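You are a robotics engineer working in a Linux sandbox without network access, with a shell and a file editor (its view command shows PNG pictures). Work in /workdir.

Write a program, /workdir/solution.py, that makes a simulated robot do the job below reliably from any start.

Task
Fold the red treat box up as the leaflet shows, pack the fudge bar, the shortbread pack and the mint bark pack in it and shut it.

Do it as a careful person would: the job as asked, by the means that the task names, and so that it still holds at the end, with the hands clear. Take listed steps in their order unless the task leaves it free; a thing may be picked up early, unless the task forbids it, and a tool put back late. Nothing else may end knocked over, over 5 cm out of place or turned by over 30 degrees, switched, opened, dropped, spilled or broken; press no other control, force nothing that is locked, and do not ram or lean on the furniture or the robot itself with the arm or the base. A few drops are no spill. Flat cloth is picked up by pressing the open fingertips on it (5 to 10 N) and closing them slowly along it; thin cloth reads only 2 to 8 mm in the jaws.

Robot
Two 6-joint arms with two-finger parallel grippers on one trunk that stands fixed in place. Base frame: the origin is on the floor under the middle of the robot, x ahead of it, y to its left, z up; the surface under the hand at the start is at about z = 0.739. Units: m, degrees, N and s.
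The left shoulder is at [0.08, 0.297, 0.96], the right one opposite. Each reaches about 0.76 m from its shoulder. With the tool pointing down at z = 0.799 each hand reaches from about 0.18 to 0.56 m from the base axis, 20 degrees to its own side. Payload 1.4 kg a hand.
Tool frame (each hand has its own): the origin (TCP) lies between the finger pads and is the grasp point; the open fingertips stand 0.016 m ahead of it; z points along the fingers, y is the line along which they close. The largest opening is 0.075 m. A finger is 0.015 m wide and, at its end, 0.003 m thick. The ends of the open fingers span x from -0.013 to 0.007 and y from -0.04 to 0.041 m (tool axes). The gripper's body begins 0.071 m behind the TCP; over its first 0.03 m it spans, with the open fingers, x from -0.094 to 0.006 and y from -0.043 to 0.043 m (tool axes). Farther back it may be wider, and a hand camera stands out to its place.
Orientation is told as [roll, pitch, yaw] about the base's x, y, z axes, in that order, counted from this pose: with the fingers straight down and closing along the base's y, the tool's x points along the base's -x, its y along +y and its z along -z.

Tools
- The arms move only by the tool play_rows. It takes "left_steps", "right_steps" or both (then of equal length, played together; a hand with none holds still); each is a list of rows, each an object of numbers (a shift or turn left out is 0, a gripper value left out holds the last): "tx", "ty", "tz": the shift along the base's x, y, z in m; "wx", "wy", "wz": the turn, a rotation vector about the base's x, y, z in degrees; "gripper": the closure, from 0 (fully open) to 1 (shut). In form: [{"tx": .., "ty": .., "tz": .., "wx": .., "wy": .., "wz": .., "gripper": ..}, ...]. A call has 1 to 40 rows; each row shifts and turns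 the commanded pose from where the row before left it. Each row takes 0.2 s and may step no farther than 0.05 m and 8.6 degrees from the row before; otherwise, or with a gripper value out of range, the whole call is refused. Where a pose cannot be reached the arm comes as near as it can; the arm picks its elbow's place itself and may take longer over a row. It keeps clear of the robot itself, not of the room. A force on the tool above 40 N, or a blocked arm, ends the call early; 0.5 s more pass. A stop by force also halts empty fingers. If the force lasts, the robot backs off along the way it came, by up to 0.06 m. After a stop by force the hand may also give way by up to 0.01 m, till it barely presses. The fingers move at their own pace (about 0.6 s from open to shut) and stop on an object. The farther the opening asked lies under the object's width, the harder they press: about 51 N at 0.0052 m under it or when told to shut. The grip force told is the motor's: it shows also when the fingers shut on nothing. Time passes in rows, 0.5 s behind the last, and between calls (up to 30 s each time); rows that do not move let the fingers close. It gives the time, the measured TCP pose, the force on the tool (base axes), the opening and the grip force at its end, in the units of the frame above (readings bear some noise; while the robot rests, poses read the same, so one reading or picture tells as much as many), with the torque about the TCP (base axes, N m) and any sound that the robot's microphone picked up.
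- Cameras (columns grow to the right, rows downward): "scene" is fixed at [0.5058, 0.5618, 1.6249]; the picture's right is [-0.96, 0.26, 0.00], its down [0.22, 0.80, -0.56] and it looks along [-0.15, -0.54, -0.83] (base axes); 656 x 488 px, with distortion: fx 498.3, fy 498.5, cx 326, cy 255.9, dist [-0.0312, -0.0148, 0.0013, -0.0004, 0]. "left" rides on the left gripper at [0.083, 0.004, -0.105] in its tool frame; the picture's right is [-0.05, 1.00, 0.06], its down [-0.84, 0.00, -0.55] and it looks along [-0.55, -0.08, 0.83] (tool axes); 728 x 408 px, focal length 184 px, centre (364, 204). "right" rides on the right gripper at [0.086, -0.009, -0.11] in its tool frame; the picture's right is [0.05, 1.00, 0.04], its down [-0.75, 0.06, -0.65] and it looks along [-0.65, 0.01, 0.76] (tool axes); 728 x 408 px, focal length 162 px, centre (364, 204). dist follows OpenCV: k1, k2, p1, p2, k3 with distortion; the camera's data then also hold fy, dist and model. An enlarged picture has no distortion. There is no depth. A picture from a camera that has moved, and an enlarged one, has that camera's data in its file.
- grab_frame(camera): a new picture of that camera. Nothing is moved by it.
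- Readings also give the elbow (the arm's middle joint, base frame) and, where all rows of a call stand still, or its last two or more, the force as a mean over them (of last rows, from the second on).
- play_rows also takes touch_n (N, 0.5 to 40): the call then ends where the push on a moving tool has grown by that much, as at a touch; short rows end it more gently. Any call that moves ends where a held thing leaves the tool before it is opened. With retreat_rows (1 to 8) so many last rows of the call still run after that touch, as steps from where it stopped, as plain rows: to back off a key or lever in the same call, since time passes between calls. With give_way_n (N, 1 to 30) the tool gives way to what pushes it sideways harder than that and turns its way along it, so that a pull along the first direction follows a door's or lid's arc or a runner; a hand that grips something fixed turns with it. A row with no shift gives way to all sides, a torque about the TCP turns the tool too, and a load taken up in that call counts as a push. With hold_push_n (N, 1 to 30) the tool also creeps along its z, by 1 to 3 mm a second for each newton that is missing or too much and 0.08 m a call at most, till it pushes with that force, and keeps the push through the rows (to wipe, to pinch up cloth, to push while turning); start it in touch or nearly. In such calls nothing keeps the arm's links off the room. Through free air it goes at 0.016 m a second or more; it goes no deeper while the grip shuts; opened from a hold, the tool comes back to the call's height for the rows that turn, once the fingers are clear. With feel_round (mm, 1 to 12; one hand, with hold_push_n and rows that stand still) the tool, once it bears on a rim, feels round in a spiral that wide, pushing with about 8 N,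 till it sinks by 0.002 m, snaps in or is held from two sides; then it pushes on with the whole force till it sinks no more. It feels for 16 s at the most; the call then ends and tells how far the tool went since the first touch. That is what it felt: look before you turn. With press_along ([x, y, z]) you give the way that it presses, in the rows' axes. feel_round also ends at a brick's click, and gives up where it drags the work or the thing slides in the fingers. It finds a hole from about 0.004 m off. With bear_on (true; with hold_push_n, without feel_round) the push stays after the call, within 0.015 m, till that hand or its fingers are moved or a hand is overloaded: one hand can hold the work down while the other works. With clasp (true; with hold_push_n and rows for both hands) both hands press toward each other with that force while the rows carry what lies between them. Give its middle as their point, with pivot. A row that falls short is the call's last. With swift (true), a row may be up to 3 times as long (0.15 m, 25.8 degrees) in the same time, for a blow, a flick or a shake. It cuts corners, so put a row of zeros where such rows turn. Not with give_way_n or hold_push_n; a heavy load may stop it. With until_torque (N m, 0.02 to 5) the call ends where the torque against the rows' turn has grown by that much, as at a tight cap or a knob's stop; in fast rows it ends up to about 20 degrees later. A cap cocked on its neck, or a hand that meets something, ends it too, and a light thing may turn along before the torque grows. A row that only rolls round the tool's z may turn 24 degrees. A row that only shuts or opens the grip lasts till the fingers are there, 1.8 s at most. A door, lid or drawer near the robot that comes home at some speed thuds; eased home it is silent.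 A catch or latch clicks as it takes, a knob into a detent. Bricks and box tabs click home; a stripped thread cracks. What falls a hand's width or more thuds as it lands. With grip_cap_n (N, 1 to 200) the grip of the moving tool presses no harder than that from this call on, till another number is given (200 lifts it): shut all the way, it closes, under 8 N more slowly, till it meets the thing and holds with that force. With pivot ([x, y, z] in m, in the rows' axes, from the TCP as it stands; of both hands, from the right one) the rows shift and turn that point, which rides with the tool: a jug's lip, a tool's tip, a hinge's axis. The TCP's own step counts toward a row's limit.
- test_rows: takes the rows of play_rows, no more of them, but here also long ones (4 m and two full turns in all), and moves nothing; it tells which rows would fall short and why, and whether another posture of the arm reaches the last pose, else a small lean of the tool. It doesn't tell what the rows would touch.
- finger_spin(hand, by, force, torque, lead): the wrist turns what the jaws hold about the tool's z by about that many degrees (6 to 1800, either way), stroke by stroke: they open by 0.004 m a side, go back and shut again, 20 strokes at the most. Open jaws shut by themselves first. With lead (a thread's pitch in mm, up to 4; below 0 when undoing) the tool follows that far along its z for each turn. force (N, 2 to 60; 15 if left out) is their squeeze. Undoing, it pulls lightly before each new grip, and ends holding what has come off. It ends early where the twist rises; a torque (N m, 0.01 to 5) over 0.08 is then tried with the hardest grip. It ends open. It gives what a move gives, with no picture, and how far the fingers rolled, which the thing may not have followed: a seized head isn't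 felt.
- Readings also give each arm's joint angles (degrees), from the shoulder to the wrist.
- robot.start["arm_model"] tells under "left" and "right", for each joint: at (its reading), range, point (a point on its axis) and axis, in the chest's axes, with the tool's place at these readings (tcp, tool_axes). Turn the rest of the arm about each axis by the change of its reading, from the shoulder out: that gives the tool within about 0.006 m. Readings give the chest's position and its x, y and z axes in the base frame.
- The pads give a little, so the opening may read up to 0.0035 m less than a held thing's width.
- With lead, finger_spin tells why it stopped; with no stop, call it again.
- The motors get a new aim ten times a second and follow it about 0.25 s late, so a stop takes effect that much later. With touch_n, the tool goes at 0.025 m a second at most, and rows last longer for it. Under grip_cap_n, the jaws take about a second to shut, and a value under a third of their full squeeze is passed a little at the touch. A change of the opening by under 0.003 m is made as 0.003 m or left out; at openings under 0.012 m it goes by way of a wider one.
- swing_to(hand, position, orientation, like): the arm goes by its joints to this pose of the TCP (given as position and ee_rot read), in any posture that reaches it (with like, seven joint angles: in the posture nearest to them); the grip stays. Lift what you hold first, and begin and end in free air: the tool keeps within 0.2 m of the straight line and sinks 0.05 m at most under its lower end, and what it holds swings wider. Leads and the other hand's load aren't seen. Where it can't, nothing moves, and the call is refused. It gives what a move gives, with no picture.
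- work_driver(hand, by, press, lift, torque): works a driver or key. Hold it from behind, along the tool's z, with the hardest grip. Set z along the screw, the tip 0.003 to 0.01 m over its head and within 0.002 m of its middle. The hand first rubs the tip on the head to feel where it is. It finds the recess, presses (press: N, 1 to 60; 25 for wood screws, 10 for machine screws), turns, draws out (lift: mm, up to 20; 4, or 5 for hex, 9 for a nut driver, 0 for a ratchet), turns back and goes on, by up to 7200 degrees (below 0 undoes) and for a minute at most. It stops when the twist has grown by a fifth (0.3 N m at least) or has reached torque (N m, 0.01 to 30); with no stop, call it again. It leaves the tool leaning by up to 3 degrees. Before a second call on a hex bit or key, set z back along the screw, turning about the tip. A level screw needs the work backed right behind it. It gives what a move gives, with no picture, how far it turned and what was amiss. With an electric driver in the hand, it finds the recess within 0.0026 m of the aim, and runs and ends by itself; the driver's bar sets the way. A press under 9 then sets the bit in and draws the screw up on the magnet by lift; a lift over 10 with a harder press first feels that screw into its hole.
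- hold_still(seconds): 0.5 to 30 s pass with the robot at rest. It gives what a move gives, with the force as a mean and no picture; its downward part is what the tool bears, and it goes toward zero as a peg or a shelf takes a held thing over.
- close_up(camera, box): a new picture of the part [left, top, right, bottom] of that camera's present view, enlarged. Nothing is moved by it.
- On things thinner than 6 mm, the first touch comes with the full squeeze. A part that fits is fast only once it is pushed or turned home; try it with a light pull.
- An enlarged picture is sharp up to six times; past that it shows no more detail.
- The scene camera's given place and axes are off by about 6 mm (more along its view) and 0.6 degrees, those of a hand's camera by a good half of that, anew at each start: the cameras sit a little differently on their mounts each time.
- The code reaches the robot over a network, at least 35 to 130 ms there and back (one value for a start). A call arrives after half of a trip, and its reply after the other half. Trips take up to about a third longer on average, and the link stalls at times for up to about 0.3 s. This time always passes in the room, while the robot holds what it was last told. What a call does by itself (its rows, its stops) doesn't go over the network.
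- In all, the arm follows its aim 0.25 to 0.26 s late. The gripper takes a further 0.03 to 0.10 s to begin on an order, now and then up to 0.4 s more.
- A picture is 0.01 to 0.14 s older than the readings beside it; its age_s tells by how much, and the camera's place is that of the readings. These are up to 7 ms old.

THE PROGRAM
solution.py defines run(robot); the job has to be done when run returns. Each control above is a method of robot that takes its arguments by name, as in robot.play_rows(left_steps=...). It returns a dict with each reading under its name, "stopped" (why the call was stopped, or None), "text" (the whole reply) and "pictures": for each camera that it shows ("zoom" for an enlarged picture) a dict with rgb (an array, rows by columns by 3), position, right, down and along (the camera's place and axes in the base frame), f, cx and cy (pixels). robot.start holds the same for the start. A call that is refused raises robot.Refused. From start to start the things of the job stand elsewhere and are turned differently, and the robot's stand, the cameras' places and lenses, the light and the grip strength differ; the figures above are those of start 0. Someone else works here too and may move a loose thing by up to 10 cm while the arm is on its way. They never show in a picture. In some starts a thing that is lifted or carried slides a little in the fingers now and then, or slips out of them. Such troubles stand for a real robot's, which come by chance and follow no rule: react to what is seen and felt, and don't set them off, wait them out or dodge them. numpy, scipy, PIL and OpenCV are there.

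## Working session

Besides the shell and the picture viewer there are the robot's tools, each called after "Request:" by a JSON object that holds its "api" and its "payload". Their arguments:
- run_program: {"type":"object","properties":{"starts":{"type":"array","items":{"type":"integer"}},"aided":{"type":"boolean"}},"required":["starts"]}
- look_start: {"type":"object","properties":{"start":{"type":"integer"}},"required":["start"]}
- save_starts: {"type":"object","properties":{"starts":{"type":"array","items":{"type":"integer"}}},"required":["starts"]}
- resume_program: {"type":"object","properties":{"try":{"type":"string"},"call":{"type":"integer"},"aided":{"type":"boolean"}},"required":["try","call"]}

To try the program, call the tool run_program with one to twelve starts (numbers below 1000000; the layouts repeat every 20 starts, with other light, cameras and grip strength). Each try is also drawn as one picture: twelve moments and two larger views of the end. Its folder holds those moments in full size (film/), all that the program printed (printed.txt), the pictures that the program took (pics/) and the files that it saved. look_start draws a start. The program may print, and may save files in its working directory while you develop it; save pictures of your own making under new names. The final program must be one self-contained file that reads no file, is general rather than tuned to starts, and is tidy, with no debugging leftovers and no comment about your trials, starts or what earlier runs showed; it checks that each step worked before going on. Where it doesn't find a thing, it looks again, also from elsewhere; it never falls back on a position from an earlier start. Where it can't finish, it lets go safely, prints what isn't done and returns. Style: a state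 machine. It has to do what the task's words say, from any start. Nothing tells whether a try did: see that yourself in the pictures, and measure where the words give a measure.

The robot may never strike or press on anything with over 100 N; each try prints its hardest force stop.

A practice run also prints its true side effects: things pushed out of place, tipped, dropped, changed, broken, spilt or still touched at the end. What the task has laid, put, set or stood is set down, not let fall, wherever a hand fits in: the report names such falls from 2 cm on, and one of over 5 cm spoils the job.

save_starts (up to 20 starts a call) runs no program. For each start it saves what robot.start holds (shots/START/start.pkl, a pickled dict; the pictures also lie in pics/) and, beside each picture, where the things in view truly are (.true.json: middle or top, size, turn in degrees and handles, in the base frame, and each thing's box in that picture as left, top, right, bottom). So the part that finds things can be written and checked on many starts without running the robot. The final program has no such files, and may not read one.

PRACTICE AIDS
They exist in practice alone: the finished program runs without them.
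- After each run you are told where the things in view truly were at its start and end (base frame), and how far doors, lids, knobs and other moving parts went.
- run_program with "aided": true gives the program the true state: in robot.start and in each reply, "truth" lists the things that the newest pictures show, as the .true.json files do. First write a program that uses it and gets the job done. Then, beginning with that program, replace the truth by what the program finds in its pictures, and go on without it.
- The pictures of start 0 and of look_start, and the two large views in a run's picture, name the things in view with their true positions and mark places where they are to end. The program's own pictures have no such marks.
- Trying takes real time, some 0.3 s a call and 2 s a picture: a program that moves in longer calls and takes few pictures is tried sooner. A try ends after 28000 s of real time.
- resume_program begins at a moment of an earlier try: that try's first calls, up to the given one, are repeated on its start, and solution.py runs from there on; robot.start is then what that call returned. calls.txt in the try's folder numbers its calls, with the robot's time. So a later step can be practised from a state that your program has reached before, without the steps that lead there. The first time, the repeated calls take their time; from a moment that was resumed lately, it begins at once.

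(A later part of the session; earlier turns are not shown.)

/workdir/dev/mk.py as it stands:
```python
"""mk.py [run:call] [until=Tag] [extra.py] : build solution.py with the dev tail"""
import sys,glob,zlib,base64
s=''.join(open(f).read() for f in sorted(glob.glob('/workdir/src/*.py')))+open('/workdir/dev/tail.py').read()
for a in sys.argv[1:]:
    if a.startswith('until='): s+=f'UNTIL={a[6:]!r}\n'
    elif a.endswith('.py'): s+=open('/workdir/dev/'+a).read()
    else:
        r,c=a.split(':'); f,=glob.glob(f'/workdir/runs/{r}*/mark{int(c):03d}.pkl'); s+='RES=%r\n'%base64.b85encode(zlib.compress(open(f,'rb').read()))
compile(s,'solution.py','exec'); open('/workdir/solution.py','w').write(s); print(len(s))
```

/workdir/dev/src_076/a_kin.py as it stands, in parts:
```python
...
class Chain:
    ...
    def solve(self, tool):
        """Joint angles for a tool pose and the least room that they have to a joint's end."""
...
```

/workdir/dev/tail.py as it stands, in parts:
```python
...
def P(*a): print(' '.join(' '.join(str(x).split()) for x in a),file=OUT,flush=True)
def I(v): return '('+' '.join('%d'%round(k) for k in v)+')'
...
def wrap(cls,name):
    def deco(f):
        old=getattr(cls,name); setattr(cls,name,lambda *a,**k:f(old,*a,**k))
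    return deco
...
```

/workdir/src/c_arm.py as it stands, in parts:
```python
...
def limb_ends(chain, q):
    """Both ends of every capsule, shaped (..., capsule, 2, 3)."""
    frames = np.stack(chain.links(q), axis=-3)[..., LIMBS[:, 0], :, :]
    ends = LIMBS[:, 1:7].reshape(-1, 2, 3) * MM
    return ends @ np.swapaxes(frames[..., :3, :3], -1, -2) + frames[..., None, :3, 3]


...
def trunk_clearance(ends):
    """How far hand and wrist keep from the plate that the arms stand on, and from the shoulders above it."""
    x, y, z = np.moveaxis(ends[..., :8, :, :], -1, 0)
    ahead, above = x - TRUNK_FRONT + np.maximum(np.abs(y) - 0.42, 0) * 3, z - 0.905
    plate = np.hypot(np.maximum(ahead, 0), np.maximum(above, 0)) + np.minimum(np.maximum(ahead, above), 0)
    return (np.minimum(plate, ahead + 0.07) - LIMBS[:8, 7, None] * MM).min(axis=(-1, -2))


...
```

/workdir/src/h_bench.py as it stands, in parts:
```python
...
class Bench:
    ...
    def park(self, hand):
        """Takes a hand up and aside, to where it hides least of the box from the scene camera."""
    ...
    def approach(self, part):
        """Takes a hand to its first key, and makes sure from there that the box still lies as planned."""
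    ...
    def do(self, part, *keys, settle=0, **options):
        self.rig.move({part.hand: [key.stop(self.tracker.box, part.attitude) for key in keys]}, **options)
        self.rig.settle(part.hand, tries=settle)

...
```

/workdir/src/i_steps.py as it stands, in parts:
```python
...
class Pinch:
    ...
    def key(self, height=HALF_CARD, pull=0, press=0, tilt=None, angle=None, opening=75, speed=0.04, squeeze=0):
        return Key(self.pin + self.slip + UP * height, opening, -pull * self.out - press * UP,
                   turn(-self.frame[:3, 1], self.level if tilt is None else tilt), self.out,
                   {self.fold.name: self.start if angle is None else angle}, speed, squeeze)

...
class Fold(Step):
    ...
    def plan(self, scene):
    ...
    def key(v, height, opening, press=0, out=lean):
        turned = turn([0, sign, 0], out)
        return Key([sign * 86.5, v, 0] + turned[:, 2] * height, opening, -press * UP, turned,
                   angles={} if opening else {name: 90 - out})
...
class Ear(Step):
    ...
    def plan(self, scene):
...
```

```bash
cd /workdir && grep -n "" runs/081_start2/out.txt | sed -n 18,50p | cut -c1-330; sed -n 84,100p runs/081_start2/calls.txt | cut -c1-260; cat dev/x2.py
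```

```text
18:look 73 sr 0.92 (368 203 174) 0s
19:look 77 sr 0.88 (368 203 174) 0s
20:look 81 sr 0.90 (368 203 174) 0s
21:MARK 81 Fold:side+
22:ACT 81 t121 Fold:side+ L(66 0 2)z(0 0 -100)x(0 100 0)-0
23:look 87 sl 0.88 (368 203 174) 0s
24:do 90 L(104 0 5) e(0 0 -1) F(0 -1 -4) B(376 206 174)
25:NOTE ["left hand out of reach, approached as far as the arm can: row 6 (row 6: the arm would meet the robot's body; short by 0.007 m and 1.0 degrees)"]
26:do 91 L(110 -1 -2) e(0 0 0) F(-4 0 9)
27:NOTE ["left hand out of reach, approached as far as the arm can: row 1 (row 1: the arm would meet the robot's body; short by 0.013 m and 2.0 degrees)"]
28:do 92 L(112 -1 -2) e(0 0 0) F(-5 0 11)
29:PRINT Setback in act: a hand fell short of its path.
30:look 96 sl 0.94 (366 205 174) side+~-1/0 0s
31:ACT 96 t139 Fold:side+ L(66 0 2)z(0 -17 -98)x(0 98 -17)-1
32:look 100 sl 0.84 (366 205 174) 0s
33:do 103 L(105 0 5) e(1 0 -1) F(1 1 -3) B(374 207 174)
34:NOTE ["left hand out of reach, approached as far as the arm can: row 6 (row 6: the arm would meet the robot's body; short by 0.009 m and 2.0 degrees)"]
35:do 104 L(111 -1 -2) e(0 0 0) F(-4 2 11)
36:NOTE ["left hand out of reach, approached as far as the arm can: row 1 (row 1: the arm would meet the robot's body; short by 0.004 m and 1.0 degrees)"]
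37:do 105 L(111 -1 -2) e(0 0 0) F(-5 1 10)
38:PRINT Setback in act: a hand fell short of its path.
39:look 109 sl 0.92 (364 205 174) side+~-1/0 0s
40:ACT 109 t151 Fold:side+ L(66 0 2)z(0 0 -100)x(0 100 0)-2
41:look 113 sl 0.87 (364 206 174) 0s
42:do 116 L(106 2 6) e(2 2 0) F(2 -3 -1) B(372 208 174)
43:NOTE ["left hand out of reach, approached as far as the arm can: row 6 (row 6: the arm would meet the robot's body; short by 0.014 m and 3.0 degrees)"]
44:do 117 L(111 0 -3) e(0 0 0) F(-4 2 8)
45:NOTE ["left hand out of reach, approached as far as the arm can: row 1 (row 1: the arm would meet the robot's body; short by 0.004 m and 1.0 degrees)"]
46:do 118 L(111 0 -3) e(0 0 0) F(-6 2 7)
47:PRINT Setback in act: a hand fell short of its path.
48:look 122 sl 0.93 (361 207 175) side+~-1/0 0s
49:ACT 122 t163 Fold:side+ L(66 -28 2)z(0 -34 -94)x(0 94 -34)-3
50:look 126 sl 0.85 (361 207 175) 0s
84 129.9 s play_rows
85 130.7 s swing_to
86 130.8 s close_up
87 130.9 s grab_frame
88 132.4 s play_rows
89 133.4 s play_rows
90 134.5 s play_rows
91 136.3 s play_rows
92 137.1 s play_rows
93 138.1 s play_rows
94 139.6 s play_rows
95 139.6 s close_up
96 139.8 s grab_frame
97 141.6 s play_rows
98 142.5 s swing_to
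99 142.6 s close_up
100 142.7 s grab_frame
def main(job):
    b=job.bench; a=b.arms['left']; p,=job.agenda[0].plan(b.scene); b.park('right'); b.reach(p)
    def row(A,B): return dict(zip(('tx','ty','tz','wx','wy','wz'),(gap(A,B)*np.repeat([1,57.29578],3)).tolist()))
    R0=b.tracker.box[:3,:3]@p.attitude
    for y,lean,z in itertools.product((0.1,0.24,0.4),(0,25),(0.72,0.74,0.77,0.82)):
        R=turn([1,0,0],lean)@R0; T1=pose(R,[0.4,y,z]); T2=pose(R,[0.1,y,z])
        t=SPY.r.test_rows(left_steps=[{'tx':0.1},row(pose(None,[0.1,0,0])@a.commanded,T1),row(T1,T2)])['text']
        m=re.search(r'row 3: ([^;]*); short by ([\d.]+) m',t)
        if m:
            q=a.chain.solve(pose(R,[0.1+float(m[2]),y,z]))[0]; E=limb_ends(a.chain,q); e=E[:8].reshape(-1,3); r=np.repeat(LIMBS[:8,7],2)*MM; i=(e[:,0]-r).argmin()
            P('probe',y,lean,z,m[1][-14:],'x%.3f'%(0.1+float(m[2])),'cl%.0f'%(trunk_clearance(E)*1000),I(e[i]*1000),I(np.degrees(q)))
        else: P(t[:100])
    P(I(b.arms['right'].reading[:3,3]*1000))
    return lambda:None
```

```bash
cd /workdir && cat > dev/x3.py <<'EOF'
def main(job):
    b=job.bench; a=b.arms['left']; step=job.agenda[0]; p,=step.plan(b.scene); b.park('right'); b.approach(p)
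    pinch=p.role.stroke
    b.do(p,pinch.key(8,speed=0.08),settle=2)
    @wrap(Rig,'send')
    def _(old,rig,rows,**k):
        for r in rows:
            T=r['left'][0]; q=a.chain.solve(T)[0]; E=limb_ends(a.chain,q)
            P('row',I(T[:3,3]*1000),I(T[:3,2]*100),I(np.degrees(q)),'cl%.0f'%(1000*trunk_clearance(E)))
        return old(rig,rows,**k)
    P('test',SPY.r.test_rows(left_steps=[{'tx':-0.1}])['text'][:200],I(a.commanded[:3,3]*1000),I(a.reading[:3,3]*1000))
    P('test',SPY.r.test_rows(left_steps=[{'tz':-0.03},{'tx':-0.1}])['text'][:200])
    with suppress(Trouble): b.do(p,pinch.key(-1,speed=0.02),pinch.key(press=22))
    P(b.rig.reply['text'])
    P('test',SPY.r.test_rows(left_steps=[{'tx':-0.1}])['text'][:200],I(a.commanded[:3,3]*1000),I(a.reading[:3,3]*1000))
    return lambda:None
EOF
python3 dev/mk.py 081_start2:81 x3.py
```

```text
187257
```

Request:
{"api": "resume_program", "payload": {"try": "081_start2", "call": 81, "aided": true}}

```text
start 2: the program ran to its end; ended at 137 s after 13 calls; force stops 0; side effects: none; picture: runs/083_start2/film.png
truly, at the start (base frame, m): red treat box middle [0.376, 0.206, 0.74], turned 174.0 degrees; fudge bar middle [0.338, 0.698, 0.749], turned -114.0 degrees; red treat box inside top [0.375, 0.204, 0.742], turned 174.0 degrees; shortbread pack middle [0.401, 0.523, 0.748], turned -37.0 degrees; mint bark pack middle [0.435, -0.249, 0.748], turned 144.0 degrees; red treat box right lid wing middle [0.251, -0.013, 0.74], turned to 0.0 degrees (shut 90.0, open 0.0); red treat box lid middle [0.352, -0.02, 0.74], turned to 0.0 degrees (shut 90.0, open 0.0); red treat box right back ear middle [0.253, 0.103, 0.74], turned to 0.0 degrees (shut 90.0, open 0.0); red treat box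 back wall middle [0.364, 0.09, 0.74], turned to -0.0 degrees (shut 90.0, open 0.0); red treat box right front ear middle [0.277, 0.334, 0.74], turned to -0.0 degrees (shut 90.0, open 0.0); red treat box lid flap middle [0.341, -0.126, 0.74], turned to 0.0 degrees (shut 90.0, open 0.0); red treat box wall top middle [0.391, 0.349, 0.74], turned to -0.0 degrees (shut 90.0, open 0.0); red treat box front wall middle [0.388, 0.322, 0.74], turned to -0.0 degrees (shut 90.0, open 0.0); red treat box left lid wing middle [0.452, -0.034, 0.74], turned to 0.0 degrees (shut 90.0, open 0.0); red treat box inner wall middle [0.394, 0.377, 0.74], turned to 0.0 degrees (shut 90.0, open 0.0); red treat box right side middle [0.265, 0.218, 0.74], turned to 0.0 degrees (shut 90.0, open 0.0)
truly, at the end (base frame, m): red treat box middle [0.376, 0.206, 0.74], turned 174.0 degrees; fudge bar middle [0.338, 0.698, 0.749], turned -114.0 degrees; red treat box inside top [0.375, 0.204, 0.742], turned 174.0 degrees; shortbread pack middle [0.401, 0.523, 0.748], turned -37.0 degrees; mint bark pack middle [0.435, -0.249, 0.748], turned 144.0 degrees; red treat box right side middle [0.265, 0.218, 0.74], turned to 0.0 degrees (shut 90.0, open 0.0); red treat box right back ear middle [0.253, 0.103, 0.74], turned to 0.0 degrees (shut 90.0, open 0.0); red treat box right front ear middle [0.277, 0.334, 0.74], turned to -0.0 degrees (shut 90.0, open 0.0); red treat box back wall middle [0.364, 0.09, 0.74], turned to -0.0 degrees (shut 90.0, open 0.0); red treat box front wall middle [0.388, 0.322, 0.74], turned to -0.0 degrees (shut 90.0, open 0.0); red treat box wall top middle [0.391, 0.349, 0.74], turned to -0.0 degrees (shut 90.0, open 0.0); red treat box inner wall middle [0.394, 0.377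, 0.74], turned to 0.0 degrees (shut 90.0, open 0.0); red treat box left side middle [0.486, 0.194, 0.74], turned to 0.0 degrees (shut 90.0, open 0.0); red treat box right lid wing middle [0.251, -0.013, 0.74], turned to 0.0 degrees (shut 90.0, open 0.0); red treat box left back ear middle [0.474, 0.079, 0.74], turned to 0.0 degrees (shut 90.0, open 0.0); red treat box left front ear middle [0.498, 0.311, 0.74], turned to -0.0 degrees (shut 90.0, open 0.0)
truly, parts that move: red treat box right lid wing turns from 90 (shut) to 0 (open) degrees: 0 at the start, 0 to 0 on the way, 0 at the end; red treat box lid turns from 90 (shut) to 0 (open) degrees: 0 at the start, 0 to 0 on the way, 0 at the end; red treat box right back ear turns from 90 (shut) to 0 (open) degrees: 0 at the start, 0 to 0 on the way, 0 at the end; red treat box back wall turns from 90 (shut) to 0 (open) degrees: -0 at the start, -0 to -0 on the way, -0 at the end; red treat box right front ear turns from 90 (shut) to 0 (open) degrees: -0 at the start, -0 to -0 on the way, -0 at the end; red treat box lid flap turns from 90 (shut) to 0 (open) degrees: 0 at the start, 0 to 0 on the way, 0 at the end; red treat box wall top turns from 90 (shut) to 0 (open) degrees: -0 at the start, -0 to -0 on the way, -0 at the end; red treat box front wall turns from 90 (shut) to 0 (open) degrees: -0 at the start, -0 to -0 on the way, -0 at the end
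```

```bash
cd /workdir && cut -c1-900 runs/083*/out.txt; grep probe runs/082*/out.txt | sed -n 9,16p
```

```text
look 87 sl 0.88 (368 203 174) 0s
do 90 L(108 0 4) e(4 0 -2) F(2 0 -3) B(376 206 174)
test left hand would fall short: row 1 (row 1: the arm would meet the robot's body; short by 0.059 m and 0.0 degrees; no clear posture reaches the last pose from here) (272 217 763) (266 218 760)
test left hand would fall short: row 2 (row 2: the arm would meet the robot's body; short by 0.059 m and 0.0 degrees; no clear posture reaches the last pose from here)
row (265 219 755) (4 2 -100) (12 14 151 13 92 94) cl38
row (265 219 752) (4 2 -100) (12 15 151 12 92 94) cl38
row (265 218 749) (4 2 -100) (12 16 151 11 92 94) cl38
row (247 226 747) (-2 6 -100) (12 15 152 15 93 94) cl25
row (233 233 745) (-7 9 -99) (12 16 153 17 94 94) cl14
row (216 240 742) (-12 12 -98) (12 16 153 19 96 94) cl3
row (199 247 740) (-18 16 -97) (12 17 154 21 97 94) cl-9
NOTE ["left hand out of reach, approached as far as the arm can: row 6 (row 6: the arm would meet the robot's body; short by 0.006 m and 1.0 degrees)"]
do 91 L(110 -1 -1) e(0 0 0) F(-4 0 11)
time: 136.6 left_position: [0.2634, 0.2184, 0.7542] left_ee_rot: [-1.7, -1.9, 82.3] left_contact_force: [3.7, -0.7, 11.0] left_moment: [-0.15, 0.29, -0.12] left_opening: 0.0744 left_gripper_force: 0.0 left_joint angles: [11.9, 13.9, 0.0, 150.8, 13.8, 92.1, 94.2] left_elbow: [0.142, 0.283, 1.2161] left hand out of reach, approached as far as the arm can: row 6 (row 6: the arm would meet the robot's body; short by 0.006 m and 1.0 degrees) right_position: [0.2665, -0.5294, 1.0369] right_ee_rot: [0.5, -15.3, -47.8] right_contact_force: [1.6, 1.2, -4.5] right_moment: [-0.03, -0.08, 0.1] right_opening: 0.0 right_gripper_force: 39.8 right_joint angles: [-48.3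, 4.8, 0.0, 85.8, 74.1, 89.3, -0.5] right_elbow: [0.0878, -0.3309, 1.2229] left joints allow a turn about the tool's z of: [20.0, 0.0] chest position: [0.0001, -0.0, 0.9602] chest axes: [[1.0, 0.0, 0.0], [0.0, 1.0, 0.0001], [0.0, -0.0001, 1
test left hand would fall short: row 1 (row 1: the arm would meet the robot's body; short by 0.1 m and 0.0 degrees; no clear posture reaches the last pose from here) (263 218 754) (263 218 754)
END 91 t136 flap=0 lid=0 wing+=0 inner=0 fe+=-0 top=-0 wing-=0 front=-0 fe-=-0 side+=0 side-=0 be+=0 back=-0 be-=0
probe 0.24 25 0.72 e robot's body x0.225 cl1 (171 297 830) (28 24 151 17 112 115)
probe 0.24 25 0.74 e robot's body x0.228 cl4 (174 297 850) (28 19 150 23 112 114)
probe 0.24 25 0.77 e robot's body x0.228 cl4 (174 297 880) (28 11 149 33 112 114)
probe 0.24 25 0.82 e robot's body x0.222 cl-2 (168 297 930) (29 -2 145 49 112 115)
probe 0.4 0 0.72 e robot's body x0.208 cl-16 (154 498 796) (-43 25 151 4 90 41)
probe 0.4 0 0.74 e robot's body x0.227 cl3 (173 498 816) (-40 21 147 12 90 44)
probe 0.4 0 0.77 e robot's body x0.228 cl4 (174 498 846) (-40 13 146 21 90 44)
probe 0.4 0 0.82 e robot's body x0.220 cl-4 (166 498 896) (-41 1 143 36 90 43)
```

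```bash
cd /workdir; grep -n "" runs/081_start4/out.txt | sed -n 21,75p | cut -c1-200
```

```text
21:MARK 80 Fold:side-
22:why [('right', '(-66 28 2)', '(1 0 1 1 1)', '(10 -13 8 257 112)'), ('left', '(-66 -55 2)', '(2 0 2 2 2)', '(1 -12 8 213 79)'), ('right', '(-66 -55 62)', '(0 8 8 8 8)', '(-50 93 71 240 102)'), ('rig
23:RE 0s
24:ACT 80 t124 Fold:side- L(-66 28 2)z(0 0 -100)x(0 -100 0)-26
25:look 86 sl 0.79 0.79 0.78 0.19 (259 229 -176) 1s
26:do 89 L(-105 30 7) e(-1 2 0) F(-2 2 -1) B(259 230 -177)
27:do 90 L(-102 27 1) e(2 -1 2) F(2 1 27)
28:do 91 L(-102 28 0) e(-1 0 0) F(-3 2 19) o68/14 B(262 230 -177)
29:do 92 L(-102 29 -1) e(-1 1 0) F(-6 1 22) o68/14
30:do 93 L(-99 30 14) e(-1 2 -1) F(-11 -1 16) o64/9 side-=34
31:do 94 L(-110 31 65) e(-2 0 -2) F(0 0 -3) side-=12
32:look 96 sl 0.76 0.77 0.77 0.17 (263 229 -177) side-~18/12 2s
33:ACT 96 t158 Fold:side- L(-65 28 2)z(0 0 -100)x(0 -100 0)-24
34:do 100 L(-103 28 7) e(-1 0 0) F(4 -2 0)
35:do 101 L(-101 27 1) e(1 -1 0) F(0 2 23)
36:do 102 L(-97 29 1) e(2 1 0) F(-4 1 19) o66/3
37:do 103 L(-93 29 14) e(1 1 0) F(-7 0 19) o62/3 side-=44
38:do 104 L(-105 31 66) e(-2 1 -1) F(1 0 -4) side-=18
39:look 106 sl 0.77 0.77 0.77 0.19 (263 229 -177) side-~22/18 2s
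40:ACT 106 t177 Fold:side- L(-64 28 2)z(0 0 -100)x(0 -100 0)-24
41:do 111 L(-101 30 7) e(0 2 0) F(-4 1 -2)
42:do 112 L(-99 29 1) e(2 1 0) F(-1 0 23)
43:do 113 L(-95 29 1) e(3 1 0) F(-5 1 20) o66/3
44:do 114 L(-90 30 13) e(1 2 0) F(-8 -1 19) o59/5 side-=52
45:do 115 L(-103 30 66) e(-1 1 -1) F(2 1 -3) side-=23
46:look 117 sl 0.80 0.79 0.80 0.19 (263 229 -177) side-~26/23 2s
47:ACT 117 t196 Fold:side- L(-62 28 2)z(0 0 -100)x(0 -100 0)-24
48:do 122 L(-98 28 6) e(2 0 -2) F(-5 4 -2)
49:do 123 L(-96 28 0) e(4 0 0) F(-2 2 22)
50:do 124 L(-93 28 1) e(4 0 0) F(-3 0 19) o68/7
51:do 125 L(-88 29 13) e(3 1 0) F(-7 -1 19) o58/5 side-=59
52:do 126 L(-104 30 65) e(-1 1 -2) F(1 0 -3) side-=28
53:look 128 sl 0.82 0.82 0.82 0.18 (263 229 -177) side-~36/28 2s
54:ACT 128 t217 Fold:side- L(-58 28 2)z(0 0 -100)x(0 -100 0)-25
55:do 133 L(-94 28 7) e(2 0 -1) F(-4 2 -2)
56:do 134 L(-92 27 0) e(3 -1 0) F(0 0 22)
57:do 135 L(-91 28 1) e(1 0 0) F(-3 1 21) o63/10
58:do 136 L(-88 31 13) e(-5 3 1) F(-9 -1 17) o51/2 B(257 229 -177) side-=57
59:do 137 L(-83 34 12) e(-7 6 3) F(-8 -1 18) o41/16 B(243 226 -178) side-=52
60:do 138 L(-81 33 9) e(-9 2 2) F(-8 -3 22) o41/15
61:do 139 L(-105 35 65) e(-2 1 -2) F(1 0 -4) side-=28
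62:look 141 sl 0.78 0.78 0.78 0.24 (244 224 -178) side-~36/28 fe-~0/-0* be-~0/0 2s
63:why [('left', '(-58 -55 2)', '(8 0 8 8 8)', '(1 -3 8 219 102)'), ('right', '(-58 -55 62)', '(0 8 8 8 8)', '(-31 81 71 245 123)'), ('left', '(-58 55 2)', '(1 0 1 1 1)', '(27 -6 0 268 151)'), ('right
64:RE 0s
65:why [('left', '(-58 -55 2)', '(8 0 8 8 8)', '(1 -3 8 219 102)'), ('right', '(-58 -55 62)', '(0 8 8 8 8)', '(-31 81 71 245 123)'), ('left', '(-58 55 2)', '(1 0 1 1 1)', '(27 -6 0 268 151)'), ('right
66:RE 0s
67:PRINT Cannot fold a side wall up: no hand can reach it.
68:why [('left', '(-58 -55 2)', '(8 0 8 8 8)', '(1 -3 8 219 102)'), ('right', '(-58 -55 62)', '(0 8 8 8 8)', '(-31 81 71 245 123)'), ('left', '(-58 55 2)', '(1 0 1 1 1)', '(27 -6 0 268 151)'), ('right
69:PRINT Not done: fold a side wall up; fold a side wall up; fold a front ear in; fold a front ear in; ease the inner wall off the table; raise the front wall and roll the inner wall over; fold a back
70:END 145 t253 lid=-0 back=0 wing+=0 wing-=0 flap=0 be+=0 be-=0 side+=0 inner=-0 side-=28 top=-0 front=0 fe+=0 fe-=-0
```

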